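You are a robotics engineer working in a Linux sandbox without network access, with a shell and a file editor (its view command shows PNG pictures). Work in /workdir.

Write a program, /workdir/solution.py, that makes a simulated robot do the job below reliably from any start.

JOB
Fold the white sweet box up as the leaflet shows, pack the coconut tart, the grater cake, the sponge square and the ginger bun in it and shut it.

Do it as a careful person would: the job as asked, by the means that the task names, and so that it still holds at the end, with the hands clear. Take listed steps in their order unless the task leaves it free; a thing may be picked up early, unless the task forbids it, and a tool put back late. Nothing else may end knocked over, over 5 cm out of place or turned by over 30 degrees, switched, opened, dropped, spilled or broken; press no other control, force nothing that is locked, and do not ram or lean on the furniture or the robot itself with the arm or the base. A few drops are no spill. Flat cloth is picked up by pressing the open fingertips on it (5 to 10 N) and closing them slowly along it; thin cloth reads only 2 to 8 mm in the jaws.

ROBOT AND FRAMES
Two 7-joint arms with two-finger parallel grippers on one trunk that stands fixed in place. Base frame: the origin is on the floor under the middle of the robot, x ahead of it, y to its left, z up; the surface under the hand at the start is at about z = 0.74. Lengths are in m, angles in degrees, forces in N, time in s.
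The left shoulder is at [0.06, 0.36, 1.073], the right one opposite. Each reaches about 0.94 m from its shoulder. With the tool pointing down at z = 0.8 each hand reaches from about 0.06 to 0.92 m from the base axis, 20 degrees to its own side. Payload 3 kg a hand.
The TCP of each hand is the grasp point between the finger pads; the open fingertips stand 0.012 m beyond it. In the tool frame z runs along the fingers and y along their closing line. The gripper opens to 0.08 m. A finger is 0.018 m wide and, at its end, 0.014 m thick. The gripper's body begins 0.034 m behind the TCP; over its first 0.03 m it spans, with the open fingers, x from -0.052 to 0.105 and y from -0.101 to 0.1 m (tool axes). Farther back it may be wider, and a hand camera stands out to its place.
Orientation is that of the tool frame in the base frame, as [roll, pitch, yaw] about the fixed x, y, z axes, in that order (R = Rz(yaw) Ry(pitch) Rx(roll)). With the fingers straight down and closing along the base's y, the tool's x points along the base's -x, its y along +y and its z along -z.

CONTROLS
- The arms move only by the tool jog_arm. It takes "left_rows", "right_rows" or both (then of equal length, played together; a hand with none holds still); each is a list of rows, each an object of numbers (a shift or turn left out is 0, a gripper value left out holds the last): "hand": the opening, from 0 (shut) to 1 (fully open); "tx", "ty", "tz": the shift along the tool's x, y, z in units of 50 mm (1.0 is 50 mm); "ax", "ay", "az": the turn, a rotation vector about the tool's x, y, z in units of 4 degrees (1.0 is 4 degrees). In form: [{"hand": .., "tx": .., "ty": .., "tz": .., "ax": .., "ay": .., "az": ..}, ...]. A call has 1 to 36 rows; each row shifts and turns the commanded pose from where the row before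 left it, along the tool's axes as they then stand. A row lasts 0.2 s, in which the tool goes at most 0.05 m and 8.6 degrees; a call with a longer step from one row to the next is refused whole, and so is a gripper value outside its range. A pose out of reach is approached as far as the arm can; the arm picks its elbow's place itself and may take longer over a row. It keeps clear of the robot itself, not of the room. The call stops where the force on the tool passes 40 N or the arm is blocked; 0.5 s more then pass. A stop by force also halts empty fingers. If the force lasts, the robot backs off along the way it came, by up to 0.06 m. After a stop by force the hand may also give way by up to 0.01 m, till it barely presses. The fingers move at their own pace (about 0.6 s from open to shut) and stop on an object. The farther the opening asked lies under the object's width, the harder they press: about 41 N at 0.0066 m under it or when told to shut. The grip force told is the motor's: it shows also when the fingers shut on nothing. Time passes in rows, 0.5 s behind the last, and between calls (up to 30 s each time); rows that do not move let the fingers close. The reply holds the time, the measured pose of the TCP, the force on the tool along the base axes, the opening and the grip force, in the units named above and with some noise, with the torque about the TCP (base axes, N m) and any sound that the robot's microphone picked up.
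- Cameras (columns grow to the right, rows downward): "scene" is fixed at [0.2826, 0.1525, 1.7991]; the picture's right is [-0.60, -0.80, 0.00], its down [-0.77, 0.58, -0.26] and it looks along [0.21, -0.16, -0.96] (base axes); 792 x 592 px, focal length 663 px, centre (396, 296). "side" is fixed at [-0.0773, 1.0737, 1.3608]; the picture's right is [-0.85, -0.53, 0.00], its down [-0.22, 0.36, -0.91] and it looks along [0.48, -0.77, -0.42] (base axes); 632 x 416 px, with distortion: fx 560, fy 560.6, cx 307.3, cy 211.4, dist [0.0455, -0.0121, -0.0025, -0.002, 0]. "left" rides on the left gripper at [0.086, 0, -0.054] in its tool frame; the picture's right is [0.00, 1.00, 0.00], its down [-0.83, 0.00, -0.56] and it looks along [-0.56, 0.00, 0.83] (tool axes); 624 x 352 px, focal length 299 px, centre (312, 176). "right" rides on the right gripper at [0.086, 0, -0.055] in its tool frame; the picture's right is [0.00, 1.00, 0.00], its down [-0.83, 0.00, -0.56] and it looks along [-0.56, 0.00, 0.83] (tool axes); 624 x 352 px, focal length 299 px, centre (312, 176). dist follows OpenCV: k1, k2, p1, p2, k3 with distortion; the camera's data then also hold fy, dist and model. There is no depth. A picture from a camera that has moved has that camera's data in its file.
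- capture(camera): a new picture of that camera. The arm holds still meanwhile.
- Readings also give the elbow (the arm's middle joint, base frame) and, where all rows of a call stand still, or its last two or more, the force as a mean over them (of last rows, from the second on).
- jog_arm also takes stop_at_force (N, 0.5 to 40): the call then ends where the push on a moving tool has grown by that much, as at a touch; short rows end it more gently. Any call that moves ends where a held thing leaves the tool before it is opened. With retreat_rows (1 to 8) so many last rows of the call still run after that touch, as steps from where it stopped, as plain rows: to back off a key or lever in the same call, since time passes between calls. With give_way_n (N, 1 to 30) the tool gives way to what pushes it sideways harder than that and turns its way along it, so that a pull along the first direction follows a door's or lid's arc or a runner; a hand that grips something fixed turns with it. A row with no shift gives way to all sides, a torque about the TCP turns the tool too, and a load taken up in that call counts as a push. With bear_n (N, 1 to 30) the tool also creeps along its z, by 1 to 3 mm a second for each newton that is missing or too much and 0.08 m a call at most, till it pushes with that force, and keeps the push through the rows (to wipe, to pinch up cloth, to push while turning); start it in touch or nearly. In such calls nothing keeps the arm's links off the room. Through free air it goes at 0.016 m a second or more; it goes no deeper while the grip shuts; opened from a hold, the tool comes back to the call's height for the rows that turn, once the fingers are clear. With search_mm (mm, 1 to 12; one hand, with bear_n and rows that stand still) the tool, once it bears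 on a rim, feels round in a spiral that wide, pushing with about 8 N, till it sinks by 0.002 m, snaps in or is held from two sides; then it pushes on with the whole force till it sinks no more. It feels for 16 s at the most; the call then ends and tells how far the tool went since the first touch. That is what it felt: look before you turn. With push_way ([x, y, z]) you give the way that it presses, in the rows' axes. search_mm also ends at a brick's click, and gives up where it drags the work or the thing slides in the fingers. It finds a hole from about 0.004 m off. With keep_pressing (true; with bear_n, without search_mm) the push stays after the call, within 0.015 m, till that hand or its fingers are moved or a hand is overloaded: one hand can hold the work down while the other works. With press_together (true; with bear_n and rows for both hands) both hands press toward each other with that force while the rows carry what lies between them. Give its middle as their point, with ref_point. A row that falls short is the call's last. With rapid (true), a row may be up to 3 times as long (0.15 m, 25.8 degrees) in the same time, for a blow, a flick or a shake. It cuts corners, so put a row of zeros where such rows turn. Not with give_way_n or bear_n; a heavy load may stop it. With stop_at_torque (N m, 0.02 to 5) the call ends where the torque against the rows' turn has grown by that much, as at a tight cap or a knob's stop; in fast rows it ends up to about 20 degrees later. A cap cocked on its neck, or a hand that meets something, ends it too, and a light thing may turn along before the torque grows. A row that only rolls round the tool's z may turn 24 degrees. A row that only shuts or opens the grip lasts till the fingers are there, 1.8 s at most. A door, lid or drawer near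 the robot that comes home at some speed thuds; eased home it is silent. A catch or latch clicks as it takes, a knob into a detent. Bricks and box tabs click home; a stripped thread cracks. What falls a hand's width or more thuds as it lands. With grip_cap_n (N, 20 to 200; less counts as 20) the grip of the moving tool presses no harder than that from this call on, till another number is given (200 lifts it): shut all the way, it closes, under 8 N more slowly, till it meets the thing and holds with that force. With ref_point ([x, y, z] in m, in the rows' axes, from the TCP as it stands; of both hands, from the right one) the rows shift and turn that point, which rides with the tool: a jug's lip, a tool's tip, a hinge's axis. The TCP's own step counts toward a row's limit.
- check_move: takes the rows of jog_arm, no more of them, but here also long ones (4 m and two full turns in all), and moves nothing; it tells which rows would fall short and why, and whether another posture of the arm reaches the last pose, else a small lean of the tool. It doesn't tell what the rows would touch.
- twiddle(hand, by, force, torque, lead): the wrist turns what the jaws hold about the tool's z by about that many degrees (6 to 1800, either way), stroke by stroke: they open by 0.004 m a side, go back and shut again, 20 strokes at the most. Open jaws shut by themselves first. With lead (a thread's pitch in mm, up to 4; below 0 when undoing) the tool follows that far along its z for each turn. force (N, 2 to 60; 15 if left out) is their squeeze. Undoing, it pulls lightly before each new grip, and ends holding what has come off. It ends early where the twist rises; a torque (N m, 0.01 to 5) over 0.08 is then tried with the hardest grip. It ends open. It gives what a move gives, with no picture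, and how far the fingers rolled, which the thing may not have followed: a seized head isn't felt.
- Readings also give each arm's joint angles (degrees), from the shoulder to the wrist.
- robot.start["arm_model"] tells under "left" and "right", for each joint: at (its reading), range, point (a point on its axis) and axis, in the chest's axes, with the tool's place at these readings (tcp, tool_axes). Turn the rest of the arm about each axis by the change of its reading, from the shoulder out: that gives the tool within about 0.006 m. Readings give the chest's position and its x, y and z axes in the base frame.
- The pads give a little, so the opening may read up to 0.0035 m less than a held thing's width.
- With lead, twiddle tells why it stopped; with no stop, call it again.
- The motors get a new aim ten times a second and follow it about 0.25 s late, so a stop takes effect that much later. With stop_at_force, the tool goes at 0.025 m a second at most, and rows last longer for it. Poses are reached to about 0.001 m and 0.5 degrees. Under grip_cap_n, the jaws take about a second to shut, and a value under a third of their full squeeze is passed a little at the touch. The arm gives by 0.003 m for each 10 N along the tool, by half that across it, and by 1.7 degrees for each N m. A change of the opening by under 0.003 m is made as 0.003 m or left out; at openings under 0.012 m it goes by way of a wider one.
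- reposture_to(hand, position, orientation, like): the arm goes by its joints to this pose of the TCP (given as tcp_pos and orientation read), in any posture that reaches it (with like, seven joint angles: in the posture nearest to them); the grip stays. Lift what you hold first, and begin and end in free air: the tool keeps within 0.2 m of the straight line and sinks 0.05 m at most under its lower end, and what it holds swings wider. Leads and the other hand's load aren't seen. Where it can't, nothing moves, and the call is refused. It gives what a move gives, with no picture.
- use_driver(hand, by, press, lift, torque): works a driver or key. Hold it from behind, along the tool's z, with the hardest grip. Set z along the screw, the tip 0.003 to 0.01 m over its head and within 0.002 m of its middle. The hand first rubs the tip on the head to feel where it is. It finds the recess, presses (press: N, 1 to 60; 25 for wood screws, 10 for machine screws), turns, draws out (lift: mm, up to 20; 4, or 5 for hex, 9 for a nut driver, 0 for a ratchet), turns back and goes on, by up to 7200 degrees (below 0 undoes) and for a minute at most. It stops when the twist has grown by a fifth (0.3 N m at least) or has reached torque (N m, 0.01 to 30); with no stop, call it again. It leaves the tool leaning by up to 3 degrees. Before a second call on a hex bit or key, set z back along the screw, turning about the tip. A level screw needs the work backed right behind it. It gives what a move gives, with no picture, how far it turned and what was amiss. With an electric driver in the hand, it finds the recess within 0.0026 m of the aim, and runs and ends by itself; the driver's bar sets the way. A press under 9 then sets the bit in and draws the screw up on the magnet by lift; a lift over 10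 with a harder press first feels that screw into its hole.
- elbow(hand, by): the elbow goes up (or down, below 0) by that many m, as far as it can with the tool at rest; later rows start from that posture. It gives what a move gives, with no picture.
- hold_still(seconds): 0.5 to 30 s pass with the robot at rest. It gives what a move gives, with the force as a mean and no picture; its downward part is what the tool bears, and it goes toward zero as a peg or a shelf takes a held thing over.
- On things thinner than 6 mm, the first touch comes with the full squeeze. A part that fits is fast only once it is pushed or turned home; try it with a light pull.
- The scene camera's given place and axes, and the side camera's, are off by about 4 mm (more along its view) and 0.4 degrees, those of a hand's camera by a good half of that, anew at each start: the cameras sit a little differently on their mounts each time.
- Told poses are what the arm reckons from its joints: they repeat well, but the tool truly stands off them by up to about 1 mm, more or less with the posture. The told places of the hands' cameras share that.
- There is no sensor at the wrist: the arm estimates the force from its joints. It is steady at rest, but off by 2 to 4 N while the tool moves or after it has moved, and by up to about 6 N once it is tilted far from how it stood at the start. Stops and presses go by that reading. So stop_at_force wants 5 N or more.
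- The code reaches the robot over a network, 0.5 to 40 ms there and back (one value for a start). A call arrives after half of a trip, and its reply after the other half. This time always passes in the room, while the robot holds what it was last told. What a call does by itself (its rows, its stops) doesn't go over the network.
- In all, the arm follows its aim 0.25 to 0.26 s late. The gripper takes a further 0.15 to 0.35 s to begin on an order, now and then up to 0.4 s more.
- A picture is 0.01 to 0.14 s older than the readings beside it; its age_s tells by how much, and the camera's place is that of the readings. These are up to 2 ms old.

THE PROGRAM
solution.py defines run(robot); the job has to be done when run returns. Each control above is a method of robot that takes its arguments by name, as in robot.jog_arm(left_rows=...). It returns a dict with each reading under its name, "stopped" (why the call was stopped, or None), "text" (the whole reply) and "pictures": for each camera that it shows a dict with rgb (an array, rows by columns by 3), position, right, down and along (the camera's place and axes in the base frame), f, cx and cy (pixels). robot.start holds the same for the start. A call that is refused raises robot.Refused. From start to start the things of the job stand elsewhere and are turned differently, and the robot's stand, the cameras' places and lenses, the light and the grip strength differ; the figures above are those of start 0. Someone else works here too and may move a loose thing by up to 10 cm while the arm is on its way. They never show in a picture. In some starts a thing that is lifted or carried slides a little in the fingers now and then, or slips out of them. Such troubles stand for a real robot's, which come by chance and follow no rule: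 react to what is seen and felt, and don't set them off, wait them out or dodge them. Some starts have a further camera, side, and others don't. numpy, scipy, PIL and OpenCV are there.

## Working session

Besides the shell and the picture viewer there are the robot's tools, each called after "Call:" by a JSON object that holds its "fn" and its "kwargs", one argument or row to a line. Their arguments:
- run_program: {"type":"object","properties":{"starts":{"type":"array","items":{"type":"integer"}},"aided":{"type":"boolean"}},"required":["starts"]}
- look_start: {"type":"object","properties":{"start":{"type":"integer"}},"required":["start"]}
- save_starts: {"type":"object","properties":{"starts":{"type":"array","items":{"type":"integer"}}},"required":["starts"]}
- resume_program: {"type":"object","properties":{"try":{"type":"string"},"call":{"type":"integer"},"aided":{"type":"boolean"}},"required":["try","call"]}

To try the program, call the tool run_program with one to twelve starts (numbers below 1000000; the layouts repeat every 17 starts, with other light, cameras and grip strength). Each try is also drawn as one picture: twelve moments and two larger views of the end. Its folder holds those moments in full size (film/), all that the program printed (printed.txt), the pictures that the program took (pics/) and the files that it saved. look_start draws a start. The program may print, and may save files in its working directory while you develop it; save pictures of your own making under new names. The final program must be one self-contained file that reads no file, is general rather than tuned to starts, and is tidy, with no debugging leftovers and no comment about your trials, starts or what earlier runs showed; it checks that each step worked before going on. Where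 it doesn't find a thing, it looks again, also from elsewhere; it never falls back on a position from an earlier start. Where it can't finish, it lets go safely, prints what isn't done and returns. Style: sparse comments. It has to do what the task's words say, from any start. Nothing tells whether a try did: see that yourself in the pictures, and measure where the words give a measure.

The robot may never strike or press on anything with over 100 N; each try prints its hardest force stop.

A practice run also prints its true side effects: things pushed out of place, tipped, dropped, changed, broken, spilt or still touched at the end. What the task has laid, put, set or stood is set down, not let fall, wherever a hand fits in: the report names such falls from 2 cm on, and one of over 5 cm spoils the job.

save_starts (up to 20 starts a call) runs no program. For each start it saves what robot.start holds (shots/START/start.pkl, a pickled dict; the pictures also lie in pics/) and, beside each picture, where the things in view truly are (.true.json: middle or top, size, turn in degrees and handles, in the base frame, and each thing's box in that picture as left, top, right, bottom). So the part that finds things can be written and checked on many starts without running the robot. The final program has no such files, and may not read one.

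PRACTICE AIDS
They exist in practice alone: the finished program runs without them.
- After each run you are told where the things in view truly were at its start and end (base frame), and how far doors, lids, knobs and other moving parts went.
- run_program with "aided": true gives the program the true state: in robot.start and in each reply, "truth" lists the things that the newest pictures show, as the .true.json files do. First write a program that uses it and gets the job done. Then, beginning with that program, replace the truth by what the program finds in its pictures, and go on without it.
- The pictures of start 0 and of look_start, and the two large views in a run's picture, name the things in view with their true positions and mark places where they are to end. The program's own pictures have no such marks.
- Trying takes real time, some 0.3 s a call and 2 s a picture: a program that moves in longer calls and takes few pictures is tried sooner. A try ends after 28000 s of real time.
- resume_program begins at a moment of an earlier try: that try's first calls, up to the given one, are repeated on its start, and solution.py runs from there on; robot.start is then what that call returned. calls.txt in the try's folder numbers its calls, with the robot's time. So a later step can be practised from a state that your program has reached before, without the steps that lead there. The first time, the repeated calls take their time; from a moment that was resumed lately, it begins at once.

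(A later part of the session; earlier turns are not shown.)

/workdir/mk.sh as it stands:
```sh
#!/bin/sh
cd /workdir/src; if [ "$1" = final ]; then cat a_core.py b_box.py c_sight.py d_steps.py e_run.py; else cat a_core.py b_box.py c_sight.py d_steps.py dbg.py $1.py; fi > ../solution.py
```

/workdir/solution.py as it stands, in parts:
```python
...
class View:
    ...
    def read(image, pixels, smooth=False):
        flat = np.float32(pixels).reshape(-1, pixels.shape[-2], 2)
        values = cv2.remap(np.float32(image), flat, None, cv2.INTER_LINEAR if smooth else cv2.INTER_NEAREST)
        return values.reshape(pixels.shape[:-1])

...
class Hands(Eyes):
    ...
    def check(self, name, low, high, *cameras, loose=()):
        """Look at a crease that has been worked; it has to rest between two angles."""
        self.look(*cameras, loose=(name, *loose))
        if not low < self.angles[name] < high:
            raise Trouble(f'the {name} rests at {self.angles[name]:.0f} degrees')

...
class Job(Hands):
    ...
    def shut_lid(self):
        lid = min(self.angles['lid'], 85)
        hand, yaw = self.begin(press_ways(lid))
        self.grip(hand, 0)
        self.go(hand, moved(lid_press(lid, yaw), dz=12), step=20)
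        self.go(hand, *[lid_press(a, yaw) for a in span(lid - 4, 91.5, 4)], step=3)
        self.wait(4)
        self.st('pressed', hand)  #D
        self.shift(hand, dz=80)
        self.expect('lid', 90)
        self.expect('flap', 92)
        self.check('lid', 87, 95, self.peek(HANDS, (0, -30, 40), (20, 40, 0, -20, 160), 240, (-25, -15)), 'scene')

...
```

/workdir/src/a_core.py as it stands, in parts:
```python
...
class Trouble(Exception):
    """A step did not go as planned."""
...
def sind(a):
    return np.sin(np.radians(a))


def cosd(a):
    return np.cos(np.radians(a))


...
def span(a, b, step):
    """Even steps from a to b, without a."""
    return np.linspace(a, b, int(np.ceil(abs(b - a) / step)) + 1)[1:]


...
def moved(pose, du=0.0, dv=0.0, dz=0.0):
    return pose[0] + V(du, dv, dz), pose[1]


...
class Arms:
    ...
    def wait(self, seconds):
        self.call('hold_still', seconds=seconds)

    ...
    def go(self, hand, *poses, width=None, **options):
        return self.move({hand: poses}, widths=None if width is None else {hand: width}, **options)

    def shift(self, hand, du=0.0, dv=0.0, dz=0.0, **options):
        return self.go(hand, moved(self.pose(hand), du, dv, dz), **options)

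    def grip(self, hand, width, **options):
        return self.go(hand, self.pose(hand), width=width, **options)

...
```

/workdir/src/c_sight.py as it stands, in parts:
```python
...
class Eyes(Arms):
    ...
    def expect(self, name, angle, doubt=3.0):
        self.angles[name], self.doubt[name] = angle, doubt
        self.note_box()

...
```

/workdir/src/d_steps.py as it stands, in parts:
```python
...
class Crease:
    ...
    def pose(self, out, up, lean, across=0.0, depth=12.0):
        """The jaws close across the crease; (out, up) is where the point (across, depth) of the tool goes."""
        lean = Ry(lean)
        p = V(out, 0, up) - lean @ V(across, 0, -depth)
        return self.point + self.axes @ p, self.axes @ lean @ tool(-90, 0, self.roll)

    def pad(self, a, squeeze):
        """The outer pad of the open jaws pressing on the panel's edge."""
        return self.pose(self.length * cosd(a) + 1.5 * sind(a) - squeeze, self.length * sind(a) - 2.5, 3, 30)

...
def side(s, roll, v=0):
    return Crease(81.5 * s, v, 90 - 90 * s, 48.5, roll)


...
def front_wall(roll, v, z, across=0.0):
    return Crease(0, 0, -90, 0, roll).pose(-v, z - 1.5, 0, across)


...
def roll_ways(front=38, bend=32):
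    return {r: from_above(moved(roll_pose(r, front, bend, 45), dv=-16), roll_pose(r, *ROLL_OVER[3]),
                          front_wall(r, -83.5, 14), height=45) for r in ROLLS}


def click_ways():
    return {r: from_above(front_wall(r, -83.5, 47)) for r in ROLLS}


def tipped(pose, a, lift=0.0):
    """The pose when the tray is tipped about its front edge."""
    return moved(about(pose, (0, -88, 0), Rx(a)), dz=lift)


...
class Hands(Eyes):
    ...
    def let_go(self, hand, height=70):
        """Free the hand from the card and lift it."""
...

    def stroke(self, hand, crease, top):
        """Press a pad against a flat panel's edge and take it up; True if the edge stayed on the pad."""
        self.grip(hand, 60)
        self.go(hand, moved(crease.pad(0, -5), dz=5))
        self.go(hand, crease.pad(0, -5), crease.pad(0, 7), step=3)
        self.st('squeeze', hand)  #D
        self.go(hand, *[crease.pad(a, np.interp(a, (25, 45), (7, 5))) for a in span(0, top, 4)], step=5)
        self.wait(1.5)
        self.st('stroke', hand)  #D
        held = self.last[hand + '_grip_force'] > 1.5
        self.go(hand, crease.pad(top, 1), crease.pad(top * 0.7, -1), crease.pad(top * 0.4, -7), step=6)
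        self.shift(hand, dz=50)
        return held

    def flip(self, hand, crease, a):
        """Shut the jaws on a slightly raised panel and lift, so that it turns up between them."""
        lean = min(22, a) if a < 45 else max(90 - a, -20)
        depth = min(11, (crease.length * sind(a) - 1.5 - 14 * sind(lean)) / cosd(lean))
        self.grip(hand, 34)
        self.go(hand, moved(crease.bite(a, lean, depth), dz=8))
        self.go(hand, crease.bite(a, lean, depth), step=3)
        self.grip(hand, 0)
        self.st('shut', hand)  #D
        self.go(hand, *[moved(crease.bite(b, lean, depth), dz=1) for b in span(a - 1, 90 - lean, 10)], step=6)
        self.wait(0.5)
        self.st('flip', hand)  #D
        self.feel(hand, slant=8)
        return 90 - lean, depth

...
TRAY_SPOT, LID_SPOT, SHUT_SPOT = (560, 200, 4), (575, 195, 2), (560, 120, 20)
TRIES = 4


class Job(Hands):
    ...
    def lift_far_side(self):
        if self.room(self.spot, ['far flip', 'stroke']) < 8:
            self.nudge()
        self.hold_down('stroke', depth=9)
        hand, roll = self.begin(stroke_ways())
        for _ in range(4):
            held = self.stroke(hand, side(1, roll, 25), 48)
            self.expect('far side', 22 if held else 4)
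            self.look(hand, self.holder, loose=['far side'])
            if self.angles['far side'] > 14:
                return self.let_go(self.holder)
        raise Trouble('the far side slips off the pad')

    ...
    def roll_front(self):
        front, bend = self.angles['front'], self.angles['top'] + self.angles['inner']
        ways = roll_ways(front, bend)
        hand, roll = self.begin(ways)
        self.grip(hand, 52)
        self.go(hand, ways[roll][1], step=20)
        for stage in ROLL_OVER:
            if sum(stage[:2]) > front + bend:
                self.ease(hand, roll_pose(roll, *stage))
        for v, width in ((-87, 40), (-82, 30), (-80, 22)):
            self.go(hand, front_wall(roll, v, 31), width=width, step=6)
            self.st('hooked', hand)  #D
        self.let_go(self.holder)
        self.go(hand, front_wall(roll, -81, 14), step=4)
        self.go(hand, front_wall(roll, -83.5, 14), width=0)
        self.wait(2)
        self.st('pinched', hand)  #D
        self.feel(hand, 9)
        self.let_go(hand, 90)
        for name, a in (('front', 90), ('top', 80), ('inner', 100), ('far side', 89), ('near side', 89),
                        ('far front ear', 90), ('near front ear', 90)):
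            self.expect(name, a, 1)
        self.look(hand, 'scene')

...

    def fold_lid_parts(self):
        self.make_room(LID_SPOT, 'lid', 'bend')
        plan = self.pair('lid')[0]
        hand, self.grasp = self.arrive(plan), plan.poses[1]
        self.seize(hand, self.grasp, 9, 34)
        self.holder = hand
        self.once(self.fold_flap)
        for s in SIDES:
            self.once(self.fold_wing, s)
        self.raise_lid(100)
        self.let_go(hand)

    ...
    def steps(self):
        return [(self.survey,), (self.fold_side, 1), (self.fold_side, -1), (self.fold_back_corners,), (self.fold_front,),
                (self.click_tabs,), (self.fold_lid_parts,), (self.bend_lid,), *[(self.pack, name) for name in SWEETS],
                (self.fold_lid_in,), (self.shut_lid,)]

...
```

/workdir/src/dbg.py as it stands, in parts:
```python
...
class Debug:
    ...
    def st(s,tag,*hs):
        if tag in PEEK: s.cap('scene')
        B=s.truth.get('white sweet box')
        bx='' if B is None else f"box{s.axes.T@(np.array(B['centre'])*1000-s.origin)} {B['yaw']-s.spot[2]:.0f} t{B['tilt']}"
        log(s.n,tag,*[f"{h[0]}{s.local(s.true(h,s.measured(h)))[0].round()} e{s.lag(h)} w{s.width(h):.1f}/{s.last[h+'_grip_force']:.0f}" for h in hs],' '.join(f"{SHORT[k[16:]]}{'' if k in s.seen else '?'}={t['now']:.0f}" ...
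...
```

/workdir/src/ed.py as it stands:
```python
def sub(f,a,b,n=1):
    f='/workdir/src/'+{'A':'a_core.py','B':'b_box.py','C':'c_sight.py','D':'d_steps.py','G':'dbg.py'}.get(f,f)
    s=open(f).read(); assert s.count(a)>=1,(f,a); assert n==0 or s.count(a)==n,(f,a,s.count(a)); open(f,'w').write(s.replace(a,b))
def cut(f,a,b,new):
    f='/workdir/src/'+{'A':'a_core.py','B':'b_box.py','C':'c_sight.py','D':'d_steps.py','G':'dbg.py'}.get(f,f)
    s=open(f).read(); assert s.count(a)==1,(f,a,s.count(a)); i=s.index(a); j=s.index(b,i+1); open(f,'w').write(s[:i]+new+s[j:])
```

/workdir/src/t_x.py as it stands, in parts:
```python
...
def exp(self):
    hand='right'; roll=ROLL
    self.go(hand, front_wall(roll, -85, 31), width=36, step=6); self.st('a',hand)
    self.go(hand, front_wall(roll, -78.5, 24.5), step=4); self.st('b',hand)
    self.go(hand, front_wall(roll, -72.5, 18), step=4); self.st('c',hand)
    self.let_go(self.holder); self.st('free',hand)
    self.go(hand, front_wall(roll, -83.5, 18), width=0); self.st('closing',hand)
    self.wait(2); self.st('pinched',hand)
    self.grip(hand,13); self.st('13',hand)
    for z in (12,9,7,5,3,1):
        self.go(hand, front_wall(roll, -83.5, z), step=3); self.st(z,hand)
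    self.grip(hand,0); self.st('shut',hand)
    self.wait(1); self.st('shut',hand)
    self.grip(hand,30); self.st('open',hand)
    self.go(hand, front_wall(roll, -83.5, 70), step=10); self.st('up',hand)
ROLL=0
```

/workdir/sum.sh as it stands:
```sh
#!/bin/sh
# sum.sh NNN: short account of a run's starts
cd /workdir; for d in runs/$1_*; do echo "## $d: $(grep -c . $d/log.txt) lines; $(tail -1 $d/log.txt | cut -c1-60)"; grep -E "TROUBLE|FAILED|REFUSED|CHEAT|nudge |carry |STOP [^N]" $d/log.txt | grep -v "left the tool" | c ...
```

```bash
cd /workdir; PYTHONPATH=src python - <<'EOF'
from ed import *
sub('D',"""        return self.pose(self.length * cosd(a) + 1.5 * sind(a) - squeeze, self.length * sind(a) - 2.5, 3, 30)""",
"""        return self.pose(self.length * cosd(a) + 1.5 * sind(a) - squeeze, self.length * sind(a) - 3.5, 3, 37)""")
cut('D',"    def stroke(self, hand, crease, top):","    def flip(self",'''    def stroke(self, hand, crease, top, squeeze):
        """Press a pad against a flat panel's edge and take it up; True if the edge stayed on the pad."""
        self.grip(hand, 74)
        self.go(hand, moved(crease.pad(0, -5), dz=6))
        self.go(hand, crease.pad(0, -5), crease.pad(0, squeeze), step=3)
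        self.st('squeeze', hand)  #D
        self.go(hand, *[crease.pad(a, np.interp(a, (4, 12, 25, 45), (squeeze, 8, 7, 5)))
                        for a in (*span(0, 14, 1.5), *span(14, top, 4))], step=5)
        self.wait(1.5)
        self.st('stroke', hand)  #D
        held = self.last[hand + '_grip_force'] > 1.5
        self.go(hand, crease.pad(top, 1), crease.pad(top * 0.7, -1), crease.pad(top * 0.4, -7), step=6)
        self.shift(hand, dz=50)
        return held

''')
sub('D',"""        for _ in range(4):
            held = self.stroke(hand, side(1, roll, 25), 48)""","""        for squeeze in SQUEEZES:
            held = self.stroke(hand, side(1, roll, 25), 48, squeeze)""")
sub('D',"""        for _ in range(4):
            if self.angles['top'] + self.angles['inner'] > 16:
                break
            held = self.stroke(hand, crease, 60)""","""        for squeeze in SQUEEZES:
            if self.angles['top'] + self.angles['inner'] > 16:
                break
            held = self.stroke(hand, crease, 60, squeeze)""")
sub('D',"TRIES = 4\n","SQUEEZES = (5, 7, 4, 6, 8, 5, 7, 3)\nTRIES = 4\n")
cut('D',"        for v, width in ((-87, 40)","    def fold_lid_parts",'''        self.go(hand, front_wall(roll, -85, 31), width=36, step=6)
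        self.go(hand, front_wall(roll, -74, 17), step=4)
        self.st('hooked', hand)  #D
        self.let_go(self.holder)
        self.lock_front(hand, roll)

    def lock_front(self, hand, roll):
        """Pinch the wall together, then bear on its top with the palm till both tabs click."""
        clicks = self.clicks
        for z in (0, -1, -2):
            self.go(hand, front_wall(roll, -83.5, 16), width=0, step=5)
            self.wait(2)
            self.st('pinched', hand)  #D
            self.grip(hand, 13)
            self.go(hand, front_wall(roll, -83.5, z), step=3)
            self.grip(hand, 0)
            self.wait(1)
            self.st('top', hand)  #D
            self.grip(hand, 14)
            if self.clicks >= clicks + 2:
                break
            self.go(hand, front_wall(roll, -83.5, 16), step=5)
        else:
            self.go(hand, front_wall(roll, -55, 16), width=76)
            raise Trouble('the tabs do not click')
        self.let_go(hand, 100)
        for name in ('front', 'top', 'inner', 'far side', 'near side', 'far front ear', 'near front ear'):
            self.expect(name, 89.5, 1)

''')
sub('D',"(self.click_tabs,), ","")
cut('D',"def click_ways():","def tipped(","")
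sub('D',"front_wall(r, -83.5, 14), height=45)","front_wall(r, -83.5, 5), height=45)")
EOF
cat src/ed.py; tail -5 runs/093_start7/log.txt | cut -c1-250; ls runs/093_start7/look*.pkl | sort -V | tail -2; cat src/vl.py
```

```text
def sub(f,a,b,n=1):
    f='/workdir/src/'+{'A':'a_core.py','B':'b_box.py','C':'c_sight.py','D':'d_steps.py','G':'dbg.py'}.get(f,f)
    s=open(f).read(); assert s.count(a)>=1,(f,a); assert n==0 or s.count(a)==n,(f,a,s.count(a)); open(f,'w').write(s.replace(a,b))
def cut(f,a,b,new):
    f='/workdir/src/'+{'A':'a_core.py','B':'b_box.py','C':'c_sight.py','D':'d_steps.py','G':'dbg.py'}.get(f,f)
    s=open(f).read(); assert s.count(a)==1,(f,a,s.count(a)); i=s.index(a); j=s.index(b,i+1); open(f,'w').write(s[:i]+new+s[j:])
607 plan r (20, -15) room 195
610 look rs d1 sh0.98 [562. 195.   1.] err[ 0.3  1.3 -0.4] IW=100(96) LID=98(91)~2.5 FL=92(100) LB=83(90) 0.6s
610 TROUBLE the lid rests at 98 degrees
610 halt l[-60. 471. 336.] e[ 0.1 -0.1 -0.2] w0.0/28 r[-79. -58. 168.] e[-0.2 -0.6  0.2] w0.0/30 FW=89 WT=83 RS?=89 RF=90 IW=96 LS=89 LF=90 BW?=90 FL=100 RW?=88 LB=90 LW=88 LID=91 RB?=90 box[-0.3 -1.3  1. ] 0 t0
END t=848 pics 148
runs/093_start7/look602.pkl
runs/093_start7/look610.pkl
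# vl.py dir n [k]: redo look n offline and draw it
import sys; sys.path.insert(0,'/workdir/src')
from off import *
def redo(d,n):
    st,vs,loose,T,F=pickle.load(open(f'{d}/look{n}.pkl','rb'))
    b=restore(st); views=b.blind([load_view(b,d,k) for k in vs]); return b,views,loose,T,F
if __name__=='__main__':
    d,n=sys.argv[1],int(sys.argv[2]); b,views,loose,T,F=redo(d,n)
    if 'true' in sys.argv: b.angles.update(T); b.spot=F
    elif 'prior' not in sys.argv:
        try: b.look(views=views,loose=loose)
        except Trouble as t: print(t)
    print(b.spot,F,{k:(round(a),T.get(k)) for k,a in b.angles.items() if abs(a)>2})
    show(b,views,k=float(sys.argv[3]) if len(sys.argv)>3 else 1,cols=2)
```

```bash
cd /workdir; python src/vl.py runs/093_start7 610 1.2
```

```text
[562.3 195.3   0.6] [562. 194.   1.] {'front': (89, 89.4), 'top': (80, 83.4), 'inner': (100, 95.7), 'back': (90, None), 'lid': (98, 91.0), 'flap': (92, 100.1), 'far side': (91, None), 'far back ear': (93, None), 'far front ear': (90, 89.6), 'far wing': (90, None), 'near side': (88, 89.3), 'near back ear': (83, 90.0), 'near front ear': (90, 89.6), 'near wing': (90, 87.8)}
```

View /tmp/m.png

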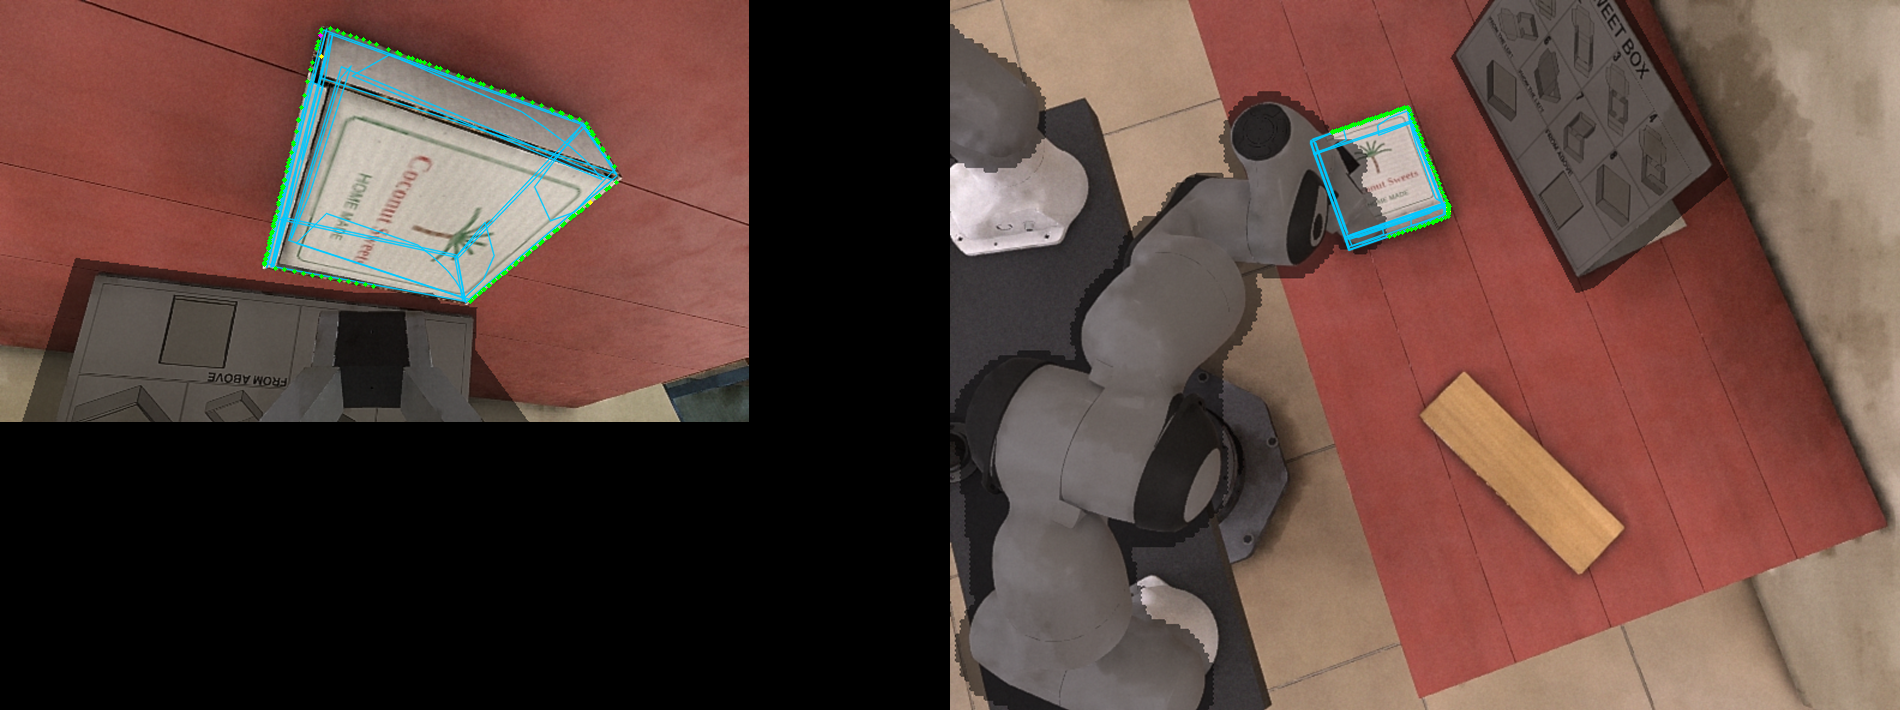

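```bash
cd /workdir; PYTHONPATH=src python - <<'EOF'
from ed import *
sub('D',"self.check('lid', 87, 95,","self.check('lid', 87, 180,")
EOF
./mk.sh t_all; python -c "import ast;ast.parse(open('solution.py').read())"
```

```text
(no output)
```

Call:
{"fn": "run_program", "kwargs": {
  "starts": [0,8,10,1,2,4],
  "aided": true
}}

```text
start 0: the program ran to its end; ended at 444 s after 307 calls; force stops 1, the hardest at 40 N; side effects: sweet box front is still touched; sweet box inner is still touched; picture: runs/100_start0/film.png
truly, at the start (base frame, m): white sweet box middle [0.533, 0.143, 0.741], turned 5.0 degrees; coconut tart middle [0.629, -0.336, 0.762], turned 9.0 degrees; white sweet box inside top [0.533, 0.145, 0.743], turned 5.0 degrees; grater cake middle [0.616, -0.255, 0.762], turned 13.0 degrees; sponge square middle [0.604, -0.174, 0.762], turned 4.0 degrees; ginger bun middle [0.591, -0.093, 0.762], turned 9.0 degrees; white sweet box back wall middle [0.525, 0.254, 0.741], turned to -0.0 degrees (shut 90.0, open 0.0); white sweet box right side middle [0.639, 0.152, 0.741], turned to 0.0 degrees (shut 90.0, open 0.0); white sweet box left side middle [0.428, 0.135, 0.741], turned to -0.0 degrees (shut 90.0, open 0.0); white sweet box right back ear middle [0.63, 0.262, 0.741], turned to 0.0 degrees (shut 90.0, open 0.0); cooling board middle [0.61, -0.214, 0.746], turned 9.0 degrees; white sweet box left back ear middle [0.419, 0.245, 0.741], turned to 0.0 degrees (shut 90.0, open 0.0); white sweet box front wall middle [0.542, 0.032, 0.741], turned to -0.0 degrees (shut 90.0, open 0.0); white sweet box wall top middle [0.544, 0.005, 0.741], turned to -0.0 degrees (shut 90.0, open 0.0); white sweet box right front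 ear middle [0.648, 0.04, 0.741], turned to -0.0 degrees (shut 90.0, open 0.0); white sweet box lid middle [0.516, 0.36, 0.741], turned to 0.0 degrees (shut 90.0, open 0.0)
truly, at the end (base frame, m): white sweet box middle [0.564, 0.24, 0.742], turned 2.0 degrees; coconut tart middle [0.629, -0.336, 0.762], turned 9.0 degrees; white sweet box inside top [0.564, 0.241, 0.743], turned 2.0 degrees; grater cake middle [0.616, -0.255, 0.762], turned 13.0 degrees; sponge square middle [0.604, -0.174, 0.762], turned 4.0 degrees; ginger bun middle [0.591, -0.093, 0.762], turned 9.0 degrees; white sweet box front wall middle [0.566, 0.153, 0.766], turned to 89.8 degrees (shut 90.0, open 0.0); white sweet box inner wall middle [0.566, 0.159, 0.768], turned to 105.1 degrees (shut 90.0, open 0.0); white sweet box wall top middle [0.566, 0.156, 0.792], turned to 75.2 degrees (shut 90.0, open 0.0); white sweet box right front ear middle [0.619, 0.158, 0.767], turned to 89.6 degrees (shut 90.0, open 0.0); white sweet box left front ear middle [0.513, 0.155, 0.767], turned to 89.6 degrees (shut 90.0, open 0.0); white sweet box back wall middle [0.561, 0.351, 0.742], turned to -0.2 degrees (shut 90.0, open 0.0); white sweet box left back ear middle [0.507, 0.323, 0.767], turned to 86.9 degrees (shut 90.0, open 0.0); white sweet box right back ear middle [0.616, 0.326, 0.767], turned to 87.3 degrees (shut 90.0, open 0.0); white sweet box lid middle [0.557, 0.457, 0.742], turned to 0.0 degrees (shut 90.0, open 0.0); white sweet box right side middle [0.646, 0.242, 0.766], turned to 88.8 degrees (shut 90.0, open 0.0)
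truly, parts that move: white sweet box back wall turns from 90 (shut) to 0 (open) degrees: -0 at the start, -1.1 to 4 on the way, -0.2 at the end; white sweet box right side turns from 90 (shut) to 0 (open) degrees: 0 at the start, 0 to 149.2 on the way, 88.8 at the end; white sweet box left side turns from 90 (shut) to 0 (open) degrees: -0 at the start, -0.1 to 151 on the way, 89.7 at the end; white sweet box right back ear turns from 90 (shut) to 0 (open) degrees: 0 at the start, -30.1 to 155.4 on the way, 87.3 at the end; white sweet box left back ear turns from 90 (shut) to 0 (open) degrees: 0 at the start, -36.9 to 154.8 on the way, 86.9 at the end; white sweet box front wall turns from 90 (shut) to 0 (open) degrees: -0 at the start, -0.2 to 92.4 on the way, 89.8 at the end; white sweet box wall top turns from 90 (shut) to 0 (open) degrees: -0 at the start, -0.1 to 97.7 on the way, 75.2 at the end; white sweet box right front ear turns from 90 (shut) to 0 (open) degrees: -0 at the start, -29.7 to 115 on the way, 89.6 at the end
fold_front: stopped in row 1 (right hand): the force on the tool passed its limit at 40 N (the readings are from after the stop); the commanded pose is now the measured one
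Not done: fold_front, fold_lid_parts, bend_lid, pack coconut tart, pack grater cake, pack sponge square, pack ginger bun, fold_lid_in, shut_lid

start 8: the program ran to its end; ended at 474 s after 329 calls; force stops 0; side effects: none; picture: runs/100_start8/film.png
truly, at the start (base frame, m): white sweet box middle [0.594, 0.172, 0.741], turned 26.0 degrees; coconut tart middle [0.608, -0.134, 0.762], turned -78.0 degrees; white sweet box inside top [0.594, 0.174, 0.743], turned 26.0 degrees; grater cake middle [0.688, -0.117, 0.762], turned -74.0 degrees; sponge square middle [0.768, -0.1, 0.762], turned -83.0 degrees; ginger bun middle [0.848, -0.082, 0.762], turned -78.0 degrees; white sweet box right back ear middle [0.641, 0.318, 0.741], turned to 0.0 degrees (shut 90.0, open 0.0); white sweet box back wall middle [0.545, 0.272, 0.741], turned to -0.0 degrees (shut 90.0, open 0.0); white sweet box right lid wing middle [0.583, 0.412, 0.741], turned to 0.0 degrees (shut 90.0, open 0.0); white sweet box lid middle [0.498, 0.367, 0.741], turned to 0.0 degrees (shut 90.0, open 0.0); white sweet box right side middle [0.69, 0.219, 0.741], turned to -0.0 degrees (shut 90.0, open 0.0); white sweet box left back ear middle [0.45, 0.225, 0.741], turned to 0.0 degrees (shut 90.0, open 0.0); cooling board middle [0.728, -0.108, 0.746], turned -78.0 degrees; white sweet box left lid wing middle [0.411, 0.328, 0.741], turned to 0.0 degrees (shut 90.0, open 0.0); white sweet box left side middle [0.499, 0.125, 0.741], turned to 0.0 degrees (shut 90.0, open 0.0); white sweet box lid flap middle [0.454, 0.458, 0.741], turned to 0.0 degrees (shut 90.0, open 0.0)
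truly, at the end (base frame, m): white sweet box middle [0.565, 0.214, 0.741], turned 3.0 degrees; coconut tart middle [0.608, -0.134, 0.762], turned -78.0 degrees; white sweet box inside top [0.565, 0.216, 0.743], turned 3.0 degrees; grater cake middle [0.688, -0.117, 0.762], turned -74.0 degrees; sponge square middle [0.768, -0.1, 0.762], turned -83.0 degrees; ginger bun middle [0.848, -0.082, 0.762], turned -78.0 degrees; white sweet box inner wall middle [0.569, 0.135, 0.767], turned to 98.0 degrees (shut 90.0, open 0.0); white sweet box front wall middle [0.569, 0.128, 0.766], turned to 89.5 degrees (shut 90.0, open 0.0); white sweet box wall top middle [0.569, 0.131, 0.791], turned to 81.0 degrees (shut 90.0, open 0.0); white sweet box left front ear middle [0.517, 0.128, 0.766], turned to 89.6 degrees (shut 90.0, open 0.0); white sweet box right front ear middle [0.622, 0.134, 0.766], turned to 89.6 degrees (shut 90.0, open 0.0); white sweet box back wall middle [0.56, 0.325, 0.741], turned to 0.0 degrees (shut 90.0, open 0.0); white sweet box left back ear middle [0.507, 0.296, 0.766], turned to 87.1 degrees (shut 90.0, open 0.0); white sweet box right back ear middle [0.615, 0.301, 0.766], turned to 87.4 degrees (shut 90.0, open 0.0); white sweet box left side middle [0.484, 0.21, 0.766], turned to 89.6 degrees (shut 90.0, open 0.0); white sweet box right side middle [0.647, 0.218, 0.766], turned to 89.6 degrees (shut 90.0, open 0.0)
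truly, parts that move: white sweet box right back ear turns from 90 (shut) to 0 (open) degrees: 0 at the start, -30.4 to 154.6 on the way, 87.4 at the end; white sweet box back wall turns from 90 (shut) to 0 (open) degrees: -0 at the start, -1.2 to 3.9 on the way, 0 at the end; white sweet box right lid wing turns from 90 (shut) to 0 (open) degrees: 0 at the start, 0 to 1.2 on the way, 1.1 at the end; white sweet box lid turns from 90 (shut) to 0 (open) degrees: 0 at the start, -0.1 to 0.9 on the way, 0.1 at the end; white sweet box right side turns from 90 (shut) to 0 (open) degrees: -0 at the start, -0.1 to 149.3 on the way, 89.6 at the end; white sweet box left back ear turns from 90 (shut) to 0 (open) degrees: 0 at the start, -38.5 to 154.1 on the way, 87.1 at the end; white sweet box left lid wing turns from 90 (shut) to 0 (open) degrees: 0 at the start, 0 to 1.4 on the way, 1.1 at the end; white sweet box left side turns from 90 (shut) to 0 (open) degrees: 0 at the start, -0.1 to 151.5 on the way, 89.6 at the end
fold_front: the tabs do not click
Not done: fold_front, fold_lid_parts, bend_lid, pack coconut tart, pack grater cake, pack sponge square, pack ginger bun, fold_lid_in, shut_lid

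start 10: the program ran to its end; ended at 610 s after 420 calls; force stops 0; side effects: none; picture: runs/100_start10/film.png
truly, at the start (base frame, m): white sweet box middle [0.635, 0.219, 0.741], turned 5.0 degrees; coconut tart middle [0.633, -0.254, 0.762], turned -23.0 degrees; white sweet box inside top [0.635, 0.22, 0.743], turned 5.0 degrees; grater cake middle [0.665, -0.178, 0.762], turned -19.0 degrees; sponge square middle [0.698, -0.103, 0.762], turned -28.0 degrees; ginger bun middle [0.73, -0.027, 0.762], turned -23.0 degrees; white sweet box left side middle [0.529, 0.209, 0.741], turned to 0.0 degrees (shut 90.0, open 0.0); white sweet box left back ear middle [0.52, 0.32, 0.741], turned to 0.0 degrees (shut 90.0, open 0.0); white sweet box back wall middle [0.625, 0.329, 0.741], turned to -0.0 degrees (shut 90.0, open 0.0); white sweet box left front ear middle [0.539, 0.097, 0.741], turned to -0.0 degrees (shut 90.0, open 0.0); white sweet box front wall middle [0.645, 0.108, 0.741], turned to -0.0 degrees (shut 90.0, open 0.0); white sweet box right side middle [0.741, 0.228, 0.741], turned to 0.0 degrees (shut 90.0, open 0.0); white sweet box left lid wing middle [0.52, 0.43, 0.741], turned to 0.0 degrees (shut 90.0, open 0.0); white sweet box wall top middle [0.647, 0.08, 0.741], turned to -0.0 degrees (shut 90.0, open 0.0); white sweet box right back ear middle [0.731, 0.338, 0.741], turned to 0.0 degrees (shut 90.0, open 0.0); white sweet box lid middle [0.616, 0.435, 0.741], turned to 0.0 degrees (shut 90.0, open 0.0)
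truly, at the end (base frame, m): white sweet box middle [0.568, 0.204, 0.741], turned 2.0 degrees; coconut tart middle [0.633, -0.254, 0.762], turned -23.0 degrees; white sweet box inside top [0.568, 0.205, 0.743], turned 2.0 degrees; grater cake middle [0.665, -0.178, 0.762], turned -19.0 degrees; sponge square middle [0.698, -0.103, 0.762], turned -28.0 degrees; ginger bun middle [0.73, -0.027, 0.762], turned -23.0 degrees; white sweet box wall top middle [0.571, 0.12, 0.791], turned to 85.1 degrees (shut 90.0, open 0.0); white sweet box front wall middle [0.571, 0.117, 0.766], turned to 89.4 degrees (shut 90.0, open 0.0); white sweet box inner wall middle [0.571, 0.124, 0.767], turned to 94.0 degrees (shut 90.0, open 0.0); white sweet box left front ear middle [0.518, 0.118, 0.767], turned to 89.6 degrees (shut 90.0, open 0.0); white sweet box right front ear middle [0.624, 0.122, 0.767], turned to 89.6 degrees (shut 90.0, open 0.0); white sweet box lid flap middle [0.562, 0.374, 0.929], turned to 100.2 degrees (shut 90.0, open 0.0); white sweet box lid middle [0.562, 0.359, 0.85], turned to 20.4 degrees (shut 90.0, open 0.0); white sweet box left side middle [0.486, 0.201, 0.766], turned to 89.0 degrees (shut 90.0, open 0.0); white sweet box right side middle [0.65, 0.207, 0.766], turned to 89.0 degrees (shut 90.0, open 0.0); white sweet box left lid wing middle [0.476, 0.342, 0.86], turned to 60.5 degrees (shut 90.0, open 0.0)
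truly, parts that move: white sweet box left side turns from 90 (shut) to 0 (open) degrees: 0 at the start, -0.1 to 151.8 on the way, 89 at the end; white sweet box left back ear turns from 90 (shut) to 0 (open) degrees: 0 at the start, -39.5 to 154.7 on the way, 88.3 at the end; white sweet box back wall turns from 90 (shut) to 0 (open) degrees: -0 at the start, -1.1 to 4 on the way, 0.2 at the end; white sweet box left front ear turns from 90 (shut) to 0 (open) degrees: -0 at the start, -39.1 to 108.5 on the way, 89.6 at the end; white sweet box front wall turns from 90 (shut) to 0 (open) degrees: -0 at the start, -0.2 to 91.1 on the way, 89.4 at the end; white sweet box right side turns from 90 (shut) to 0 (open) degrees: 0 at the start, 0 to 149.1 on the way, 89 at the end; white sweet box left lid wing turns from 90 (shut) to 0 (open) degrees: 0 at the start, 0 to 121 on the way, 60.5 at the end; white sweet box wall top turns from 90 (shut) to 0 (open) degrees: -0 at the start, -0.1 to 98.3 on the way, 85.1 at the end
pack: no posture reaches the work
Not done: pack coconut tart, pack grater cake, pack sponge square, pack ginger bun, fold_lid_in, shut_lid

start 1: the program ran to its end; ended at 183 s after 111 calls; force stops 0; side effects: sweet box left side is still touched; picture: runs/100_start1/film.png
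truly, at the start (base frame, m): white sweet box middle [0.382, 0.224, 0.741], turned -16.0 degrees; coconut tart middle [0.568, -0.017, 0.762], turned -162.0 degrees; white sweet box inside top [0.383, 0.226, 0.743], turned -16.0 degrees; grater cake middle [0.593, -0.095, 0.762], turned -158.0 degrees; sponge square middle [0.619, -0.173, 0.762], turned -167.0 degrees; ginger bun middle [0.644, -0.251, 0.762], turned -162.0 degrees; leaflet middle [0.752, 0.352, 0.873], turned -87.0 degrees; white sweet box right back ear middle [0.514, 0.302, 0.741], turned to 0.0 degrees (shut 90.0, open 0.0); cooling board middle [0.606, -0.134, 0.746], turned -162.0 degrees; white sweet box right lid wing middle [0.534, 0.41, 0.741], turned to 0.0 degrees (shut 90.0, open 0.0); white sweet box right side middle [0.485, 0.195, 0.741], turned to 0.0 degrees (shut 90.0, open 0.0); white sweet box back wall middle [0.412, 0.331, 0.741], turned to -0.0 degrees (shut 90.0, open 0.0); white sweet box lid middle [0.441, 0.433, 0.741], turned to 0.0 degrees (shut 90.0, open 0.0); white sweet box lid flap middle [0.468, 0.531, 0.741], turned to 0.0 degrees (shut 90.0, open 0.0); white sweet box right front ear middle [0.454, 0.087, 0.741], turned to -0.0 degrees (shut 90.0, open 0.0); white sweet box left lid wing middle [0.349, 0.462, 0.741], turned to 0.0 degrees (shut 90.0, open 0.0)
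truly, at the end (base frame, m): white sweet box middle [0.464, 0.235, 0.742], turned 16.0 degrees; coconut tart middle [0.568, -0.017, 0.762], turned -162.0 degrees; white sweet box inside top [0.463, 0.237, 0.743], turned 16.0 degrees; grater cake middle [0.593, -0.095, 0.762], turned -158.0 degrees; sponge square middle [0.619, -0.173, 0.762], turned -167.0 degrees; ginger bun middle [0.644, -0.251, 0.762], turned -162.0 degrees; white sweet box left side middle [0.362, 0.205, 0.741], turned to -0.0 degrees (shut 90.0, open 0.0); white sweet box left front ear middle [0.393, 0.098, 0.742], turned to 0.1 degrees (shut 90.0, open 0.0); white sweet box right side middle [0.554, 0.261, 0.763], turned to 60.6 degrees (shut 90.0, open 0.0); white sweet box right back ear middle [0.522, 0.368, 0.763], turned to -0.0 degrees (shut 90.0, open 0.0); white sweet box front wall middle [0.495, 0.128, 0.742], turned to 0.1 degrees (shut 90.0, open 0.0); white sweet box wall top middle [0.503, 0.102, 0.742], turned to -0.0 degrees (shut 90.0, open 0.0); white sweet box inner wall middle [0.51, 0.075, 0.742], turned to -0.0 degrees (shut 90.0, open 0.0); white sweet box left back ear middle [0.331, 0.312, 0.742], turned to 0.1 degrees (shut 90.0, open 0.0); white sweet box back wall middle [0.432, 0.342, 0.742], turned to -0.0 degrees (shut 90.0, open 0.0); white sweet box right front ear middle [0.585, 0.153, 0.763], turned to 0.0 degrees (shut 90.0, open 0.0)
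truly, parts that move: white sweet box right back ear turns from 90 (shut) to 0 (open) degrees: 0 at the start, 0 to 0 on the way, -0 at the end; white sweet box right lid wing turns from 90 (shut) to 0 (open) degrees: 0 at the start, 0 to 0 on the way, 0 at the end; white sweet box right side turns from 90 (shut) to 0 (open) degrees: 0 at the start, 0 to 107.3 on the way, 60.6 at the end; white sweet box back wall turns from 90 (shut) to 0 (open) degrees: -0 at the start, -0.3 to 0.1 on the way, -0 at the end; white sweet box lid turns from 90 (shut) to 0 (open) degrees: 0 at the start, 0 to 0 on the way, -0 at the end; white sweet box lid flap turns from 90 (shut) to 0 (open) degrees: 0 at the start, 0 to 0 on the way, 0 at the end; white sweet box right front ear turns from 90 (shut) to 0 (open) degrees: -0 at the start, -0 to -0 on the way, 0 at the end; white sweet box left lid wing turns from 90 (shut) to 0 (open) degrees: 0 at the start, 0 to 0 on the way, 0 at the end
fold_side: no posture reaches the work
Not done: fold_side -1, fold_back_corners, fold_front, fold_lid_parts, bend_lid, pack coconut tart, pack grater cake, pack sponge square, pack ginger bun, fold_lid_in, shut_lid

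start 2: the program ran to its end; ended at 812 s after 572 calls; force stops 0; side effects: sweet bulla broken; picture: runs/100_start2/film.png
truly, at the start (base frame, m): white sweet box middle [0.517, 0.191, 0.741], turned 50.0 degrees; coconut tart middle [0.457, -0.146, 0.762], turned -87.0 degrees; white sweet box inside top [0.516, 0.192, 0.743], turned 50.0 degrees; grater cake middle [0.539, -0.142, 0.762], turned -83.0 degrees; sponge square middle [0.621, -0.139, 0.762], turned -92.0 degrees; ginger bun middle [0.703, -0.135, 0.762], turned -87.0 degrees; cooling board middle [0.58, -0.14, 0.746], turned -87.0 degrees; white sweet box right side middle [0.585, 0.272, 0.741], turned to -0.0 degrees (shut 90.0, open 0.0); white sweet box right front ear middle [0.672, 0.2, 0.741], turned to -0.0 degrees (shut 90.0, open 0.0); white sweet box right back ear middle [0.5, 0.343, 0.741], turned to 0.0 degrees (shut 90.0, open 0.0); white sweet box left front ear middle [0.536, 0.037, 0.741], turned to -0.0 degrees (shut 90.0, open 0.0); white sweet box front wall middle [0.603, 0.119, 0.741], turned to -0.0 degrees (shut 90.0, open 0.0); white sweet box back wall middle [0.432, 0.262, 0.741], turned to -0.0 degrees (shut 90.0, open 0.0); white sweet box wall top middle [0.624, 0.102, 0.741], turned to -0.0 degrees (shut 90.0, open 0.0); leaflet middle [0.865, 0.16, 0.873], turned -100.0 degrees; white sweet box inner wall middle [0.646, 0.084, 0.741], turned to 0.0 degrees (shut 90.0, open 0.0)
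truly, at the end (base frame, m): white sweet box middle [0.565, 0.202, 0.741], turned 3.0 degrees; coconut tart middle [0.599, 0.24, 0.753], turned 14.0 degrees; white sweet box inside top [0.565, 0.203, 0.743], turned 3.0 degrees; grater cake middle [0.531, 0.238, 0.753], turned 48.0 degrees; sponge square middle [0.604, 0.17, 0.753], turned 48.0 degrees; ginger bun middle [0.528, 0.162, 0.753], turned 25.0 degrees; white sweet box wall top middle [0.569, 0.118, 0.791], turned to 86.4 degrees (shut 90.0, open 0.0); white sweet box left front ear middle [0.517, 0.116, 0.767], turned to 89.6 degrees (shut 90.0, open 0.0); white sweet box inner wall middle [0.569, 0.122, 0.767], turned to 92.8 degrees (shut 90.0, open 0.0); white sweet box left side middle [0.483, 0.198, 0.766], turned to 89.0 degrees (shut 90.0, open 0.0); white sweet box front wall middle [0.569, 0.115, 0.766], turned to 89.4 degrees (shut 90.0, open 0.0); white sweet box right front ear middle [0.622, 0.121, 0.767], turned to 89.6 degrees (shut 90.0, open 0.0); white sweet box left back ear middle [0.507, 0.283, 0.766], turned to 88.5 degrees (shut 90.0, open 0.0); white sweet box right side middle [0.647, 0.206, 0.766], turned to 89.0 degrees (shut 90.0, open 0.0); white sweet box back wall middle [0.56, 0.306, 0.759], turned to 44.7 degrees (shut 90.0, open 0.0); white sweet box right back ear middle [0.615, 0.288, 0.766], turned to 88.4 degrees (shut 90.0, open 0.0)
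truly, parts that move: white sweet box right side turns from 90 (shut) to 0 (open) degrees: -0 at the start, -0 to 149.2 on the way, 89 at the end; white sweet box right front ear turns from 90 (shut) to 0 (open) degrees: -0 at the start, -29.7 to 108 on the way, 89.6 at the end; white sweet box right back ear turns from 90 (shut) to 0 (open) degrees: 0 at the start, -30 to 154.8 on the way, 88.4 at the end; white sweet box left front ear turns from 90 (shut) to 0 (open) degrees: -0 at the start, -35.7 to 107.9 on the way, 89.6 at the end; white sweet box front wall turns from 90 (shut) to 0 (open) degrees: -0 at the start, -0.1 to 90.5 on the way, 89.4 at the end; white sweet box back wall turns from 90 (shut) to 0 (open) degrees: -0 at the start, -1 to 44.9 on the way, 44.7 at the end; white sweet box wall top turns from 90 (shut) to 0 (open) degrees: -0 at the start, -0.1 to 98.3 on the way, 86.4 at the end; white sweet box inner wall turns from 90 (shut) to 0 (open) degrees: 0 at the start, -1.2 to 110.2 on the way, 92.8 at the end
pack: the ginger bun is not in the box
Not done: pack ginger bun, fold_lid_in, shut_lid

start 4: the program ran to its end; ended at 873 s after 604 calls; force stops 0; side effects: none; picture: runs/100_start4/film.png
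truly, at the start (base frame, m): white sweet box middle [0.65, 0.253, 0.741], turned 14.0 degrees; coconut tart middle [0.616, -0.118, 0.762], turned 177.0 degrees; white sweet box inside top [0.65, 0.254, 0.743], turned 14.0 degrees; grater cake middle [0.612, -0.2, 0.762], turned -179.0 degrees; sponge square middle [0.607, -0.282, 0.762], turned 172.0 degrees; ginger bun middle [0.602, -0.364, 0.762], turned 177.0 degrees; cooling board middle [0.609, -0.241, 0.746], turned 177.0 degrees; white sweet box left front ear middle [0.574, 0.118, 0.741], turned to -0.0 degrees (shut 90.0, open 0.0); white sweet box left side middle [0.547, 0.227, 0.741], turned to 0.0 degrees (shut 90.0, open 0.0); white sweet box front wall middle [0.677, 0.144, 0.741], turned to -0.0 degrees (shut 90.0, open 0.0); white sweet box wall top middle [0.683, 0.117, 0.741], turned to -0.0 degrees (shut 90.0, open 0.0); white sweet box inner wall middle [0.69, 0.091, 0.741], turned to 0.0 degrees (shut 90.0, open 0.0); white sweet box left back ear middle [0.521, 0.335, 0.741], turned to 0.0 degrees (shut 90.0, open 0.0); white sweet box right front ear middle [0.78, 0.168, 0.741], turned to -0.0 degrees (shut 90.0, open 0.0); white sweet box back wall middle [0.624, 0.361, 0.741], turned to -0.0 degrees (shut 90.0, open 0.0); white sweet box right side middle [0.754, 0.278, 0.741], turned to 0.0 degrees (shut 90.0, open 0.0)
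truly, at the end (base frame, m): white sweet box middle [0.562, 0.115, 0.741], turned 20.0 degrees; coconut tart middle [0.582, 0.16, 0.753], turned -60.0 degrees; white sweet box inside top [0.562, 0.117, 0.743], turned 20.0 degrees; grater cake middle [0.517, 0.137, 0.753], turned -25.0 degrees; sponge square middle [0.607, 0.096, 0.753], turned -25.0 degrees; ginger bun middle [0.54, 0.068, 0.753], turned -80.0 degrees; white sweet box left front ear middle [0.542, 0.019, 0.766], turned to 89.6 degrees (shut 90.0, open 0.0); white sweet box left lid wing middle [0.489, 0.09, 0.769], turned to 87.8 degrees (shut 90.0, open 0.0); white sweet box left side middle [0.486, 0.087, 0.766], turned to 89.3 degrees (shut 90.0, open 0.0); white sweet box wall top middle [0.591, 0.037, 0.791], turned to 84.1 degrees (shut 90.0, open 0.0); white sweet box lid middle [0.561, 0.119, 0.788], turned to 91.0 degrees (shut 90.0, open 0.0); white sweet box lid flap middle [0.587, 0.047, 0.767], turned to 100.1 degrees (shut 90.0, open 0.0); white sweet box inner wall middle [0.59, 0.04, 0.767], turned to 95.0 degrees (shut 90.0, open 0.0); white sweet box front wall middle [0.592, 0.034, 0.766], turned to 89.4 degrees (shut 90.0, open 0.0); white sweet box right front ear middle [0.64, 0.055, 0.766], turned to 89.6 degrees (shut 90.0, open 0.0); white sweet box left back ear middle [0.483, 0.174, 0.766], turned to 90.0 degrees (shut 90.0, open 0.0)
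truly, parts that move: white sweet box left front ear turns from 90 (shut) to 0 (open) degrees: -0 at the start, -35.5 to 116.6 on the way, 89.6 at the end; white sweet box left side turns from 90 (shut) to 0 (open) degrees: 0 at the start, -0.1 to 150.8 on the way, 89.3 at the end; white sweet box front wall turns from 90 (shut) to 0 (open) degrees: -0 at the start, -0.2 to 91.2 on the way, 89.4 at the end; white sweet box wall top turns from 90 (shut) to 0 (open) degrees: -0 at the start, -0.1 to 97.5 on the way, 84.1 at the end; white sweet box inner wall turns from 90 (shut) to 0 (open) degrees: 0 at the start, 0 to 108.6 on the way, 95 at the end; white sweet box left back ear turns from 90 (shut) to 0 (open) degrees: 0 at the start, -35.9 to 154.7 on the way, 90 at the end; white sweet box right front ear turns from 90 (shut) to 0 (open) degrees: -0 at the start, -28.4 to 116.4 on the way, 89.6 at the end; white sweet box back wall turns from 90 (shut) to 0 (open) degrees: -0 at the start, -1 to 90.5 on the way, 90.5 at the end
Done.
```

```bash
cd /workdir; ./sum.sh 100; for d in runs/100_*; do echo $d $(grep " stroke " $d/log.txt | sed -E 's/.*w[0-9.]+\/([0-9]+).*/\1/' | tr '\n' ' '); done
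```

```text
## runs/100_start0: 124 lines; END t=444 pics 78
86 carry [530.3 142.1   5.3] [560. 235.   4.]
307 jog_arm TEXT [] STOP stopped in row 1 (right hand): the force on the tool passed its limit at 40 N (the readings are from after the stop); the commanded pose is now t
307 TROUBLE stopped in row 1 (right hand): the force on the tool passed its limit at 40 N (the readings are from after the stop); the commanded pose is now the measured o
## runs/100_start1: 40 lines; END t=183 pics 33
91 carry [377.5 222.3 -15. ] [464. 235.  16.]
111 TROUBLE no posture reaches the work
## runs/100_start10: 166 lines; END t=610 pics 108
104 carry [630.6 216.9   6.4] [560. 200.   4.]
420 TROUBLE no posture reaches the work
## runs/100_start2: 215 lines; END t=812 pics 122
85 carry [517.7 187.4  50.7] [560. 200.   4.]
572 TROUBLE the ginger bun is not in the box
## runs/100_start4: 236 lines; END t=873 pics 135
22 nudge 0 30
190 carry [626.2 248.7  11.9] [560. 235.   4.]
408 carry [565.1 234.5   4.2] [560. 120.  20.]
## runs/100_start8: 131 lines; END t=474 pics 84
38 nudge 0 30
96 carry [564.8 157.3  25.1] [560. 200.   4.]
329 TROUBLE the tabs do not click
12:13:01
runs/100_start0 0 3 3
runs/100_start1 0 3
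runs/100_start10 0 0 0 2 3
runs/100_start2 0 2 0 2
runs/100_start4 0 3 4
runs/100_start8 0 3 0 2
```

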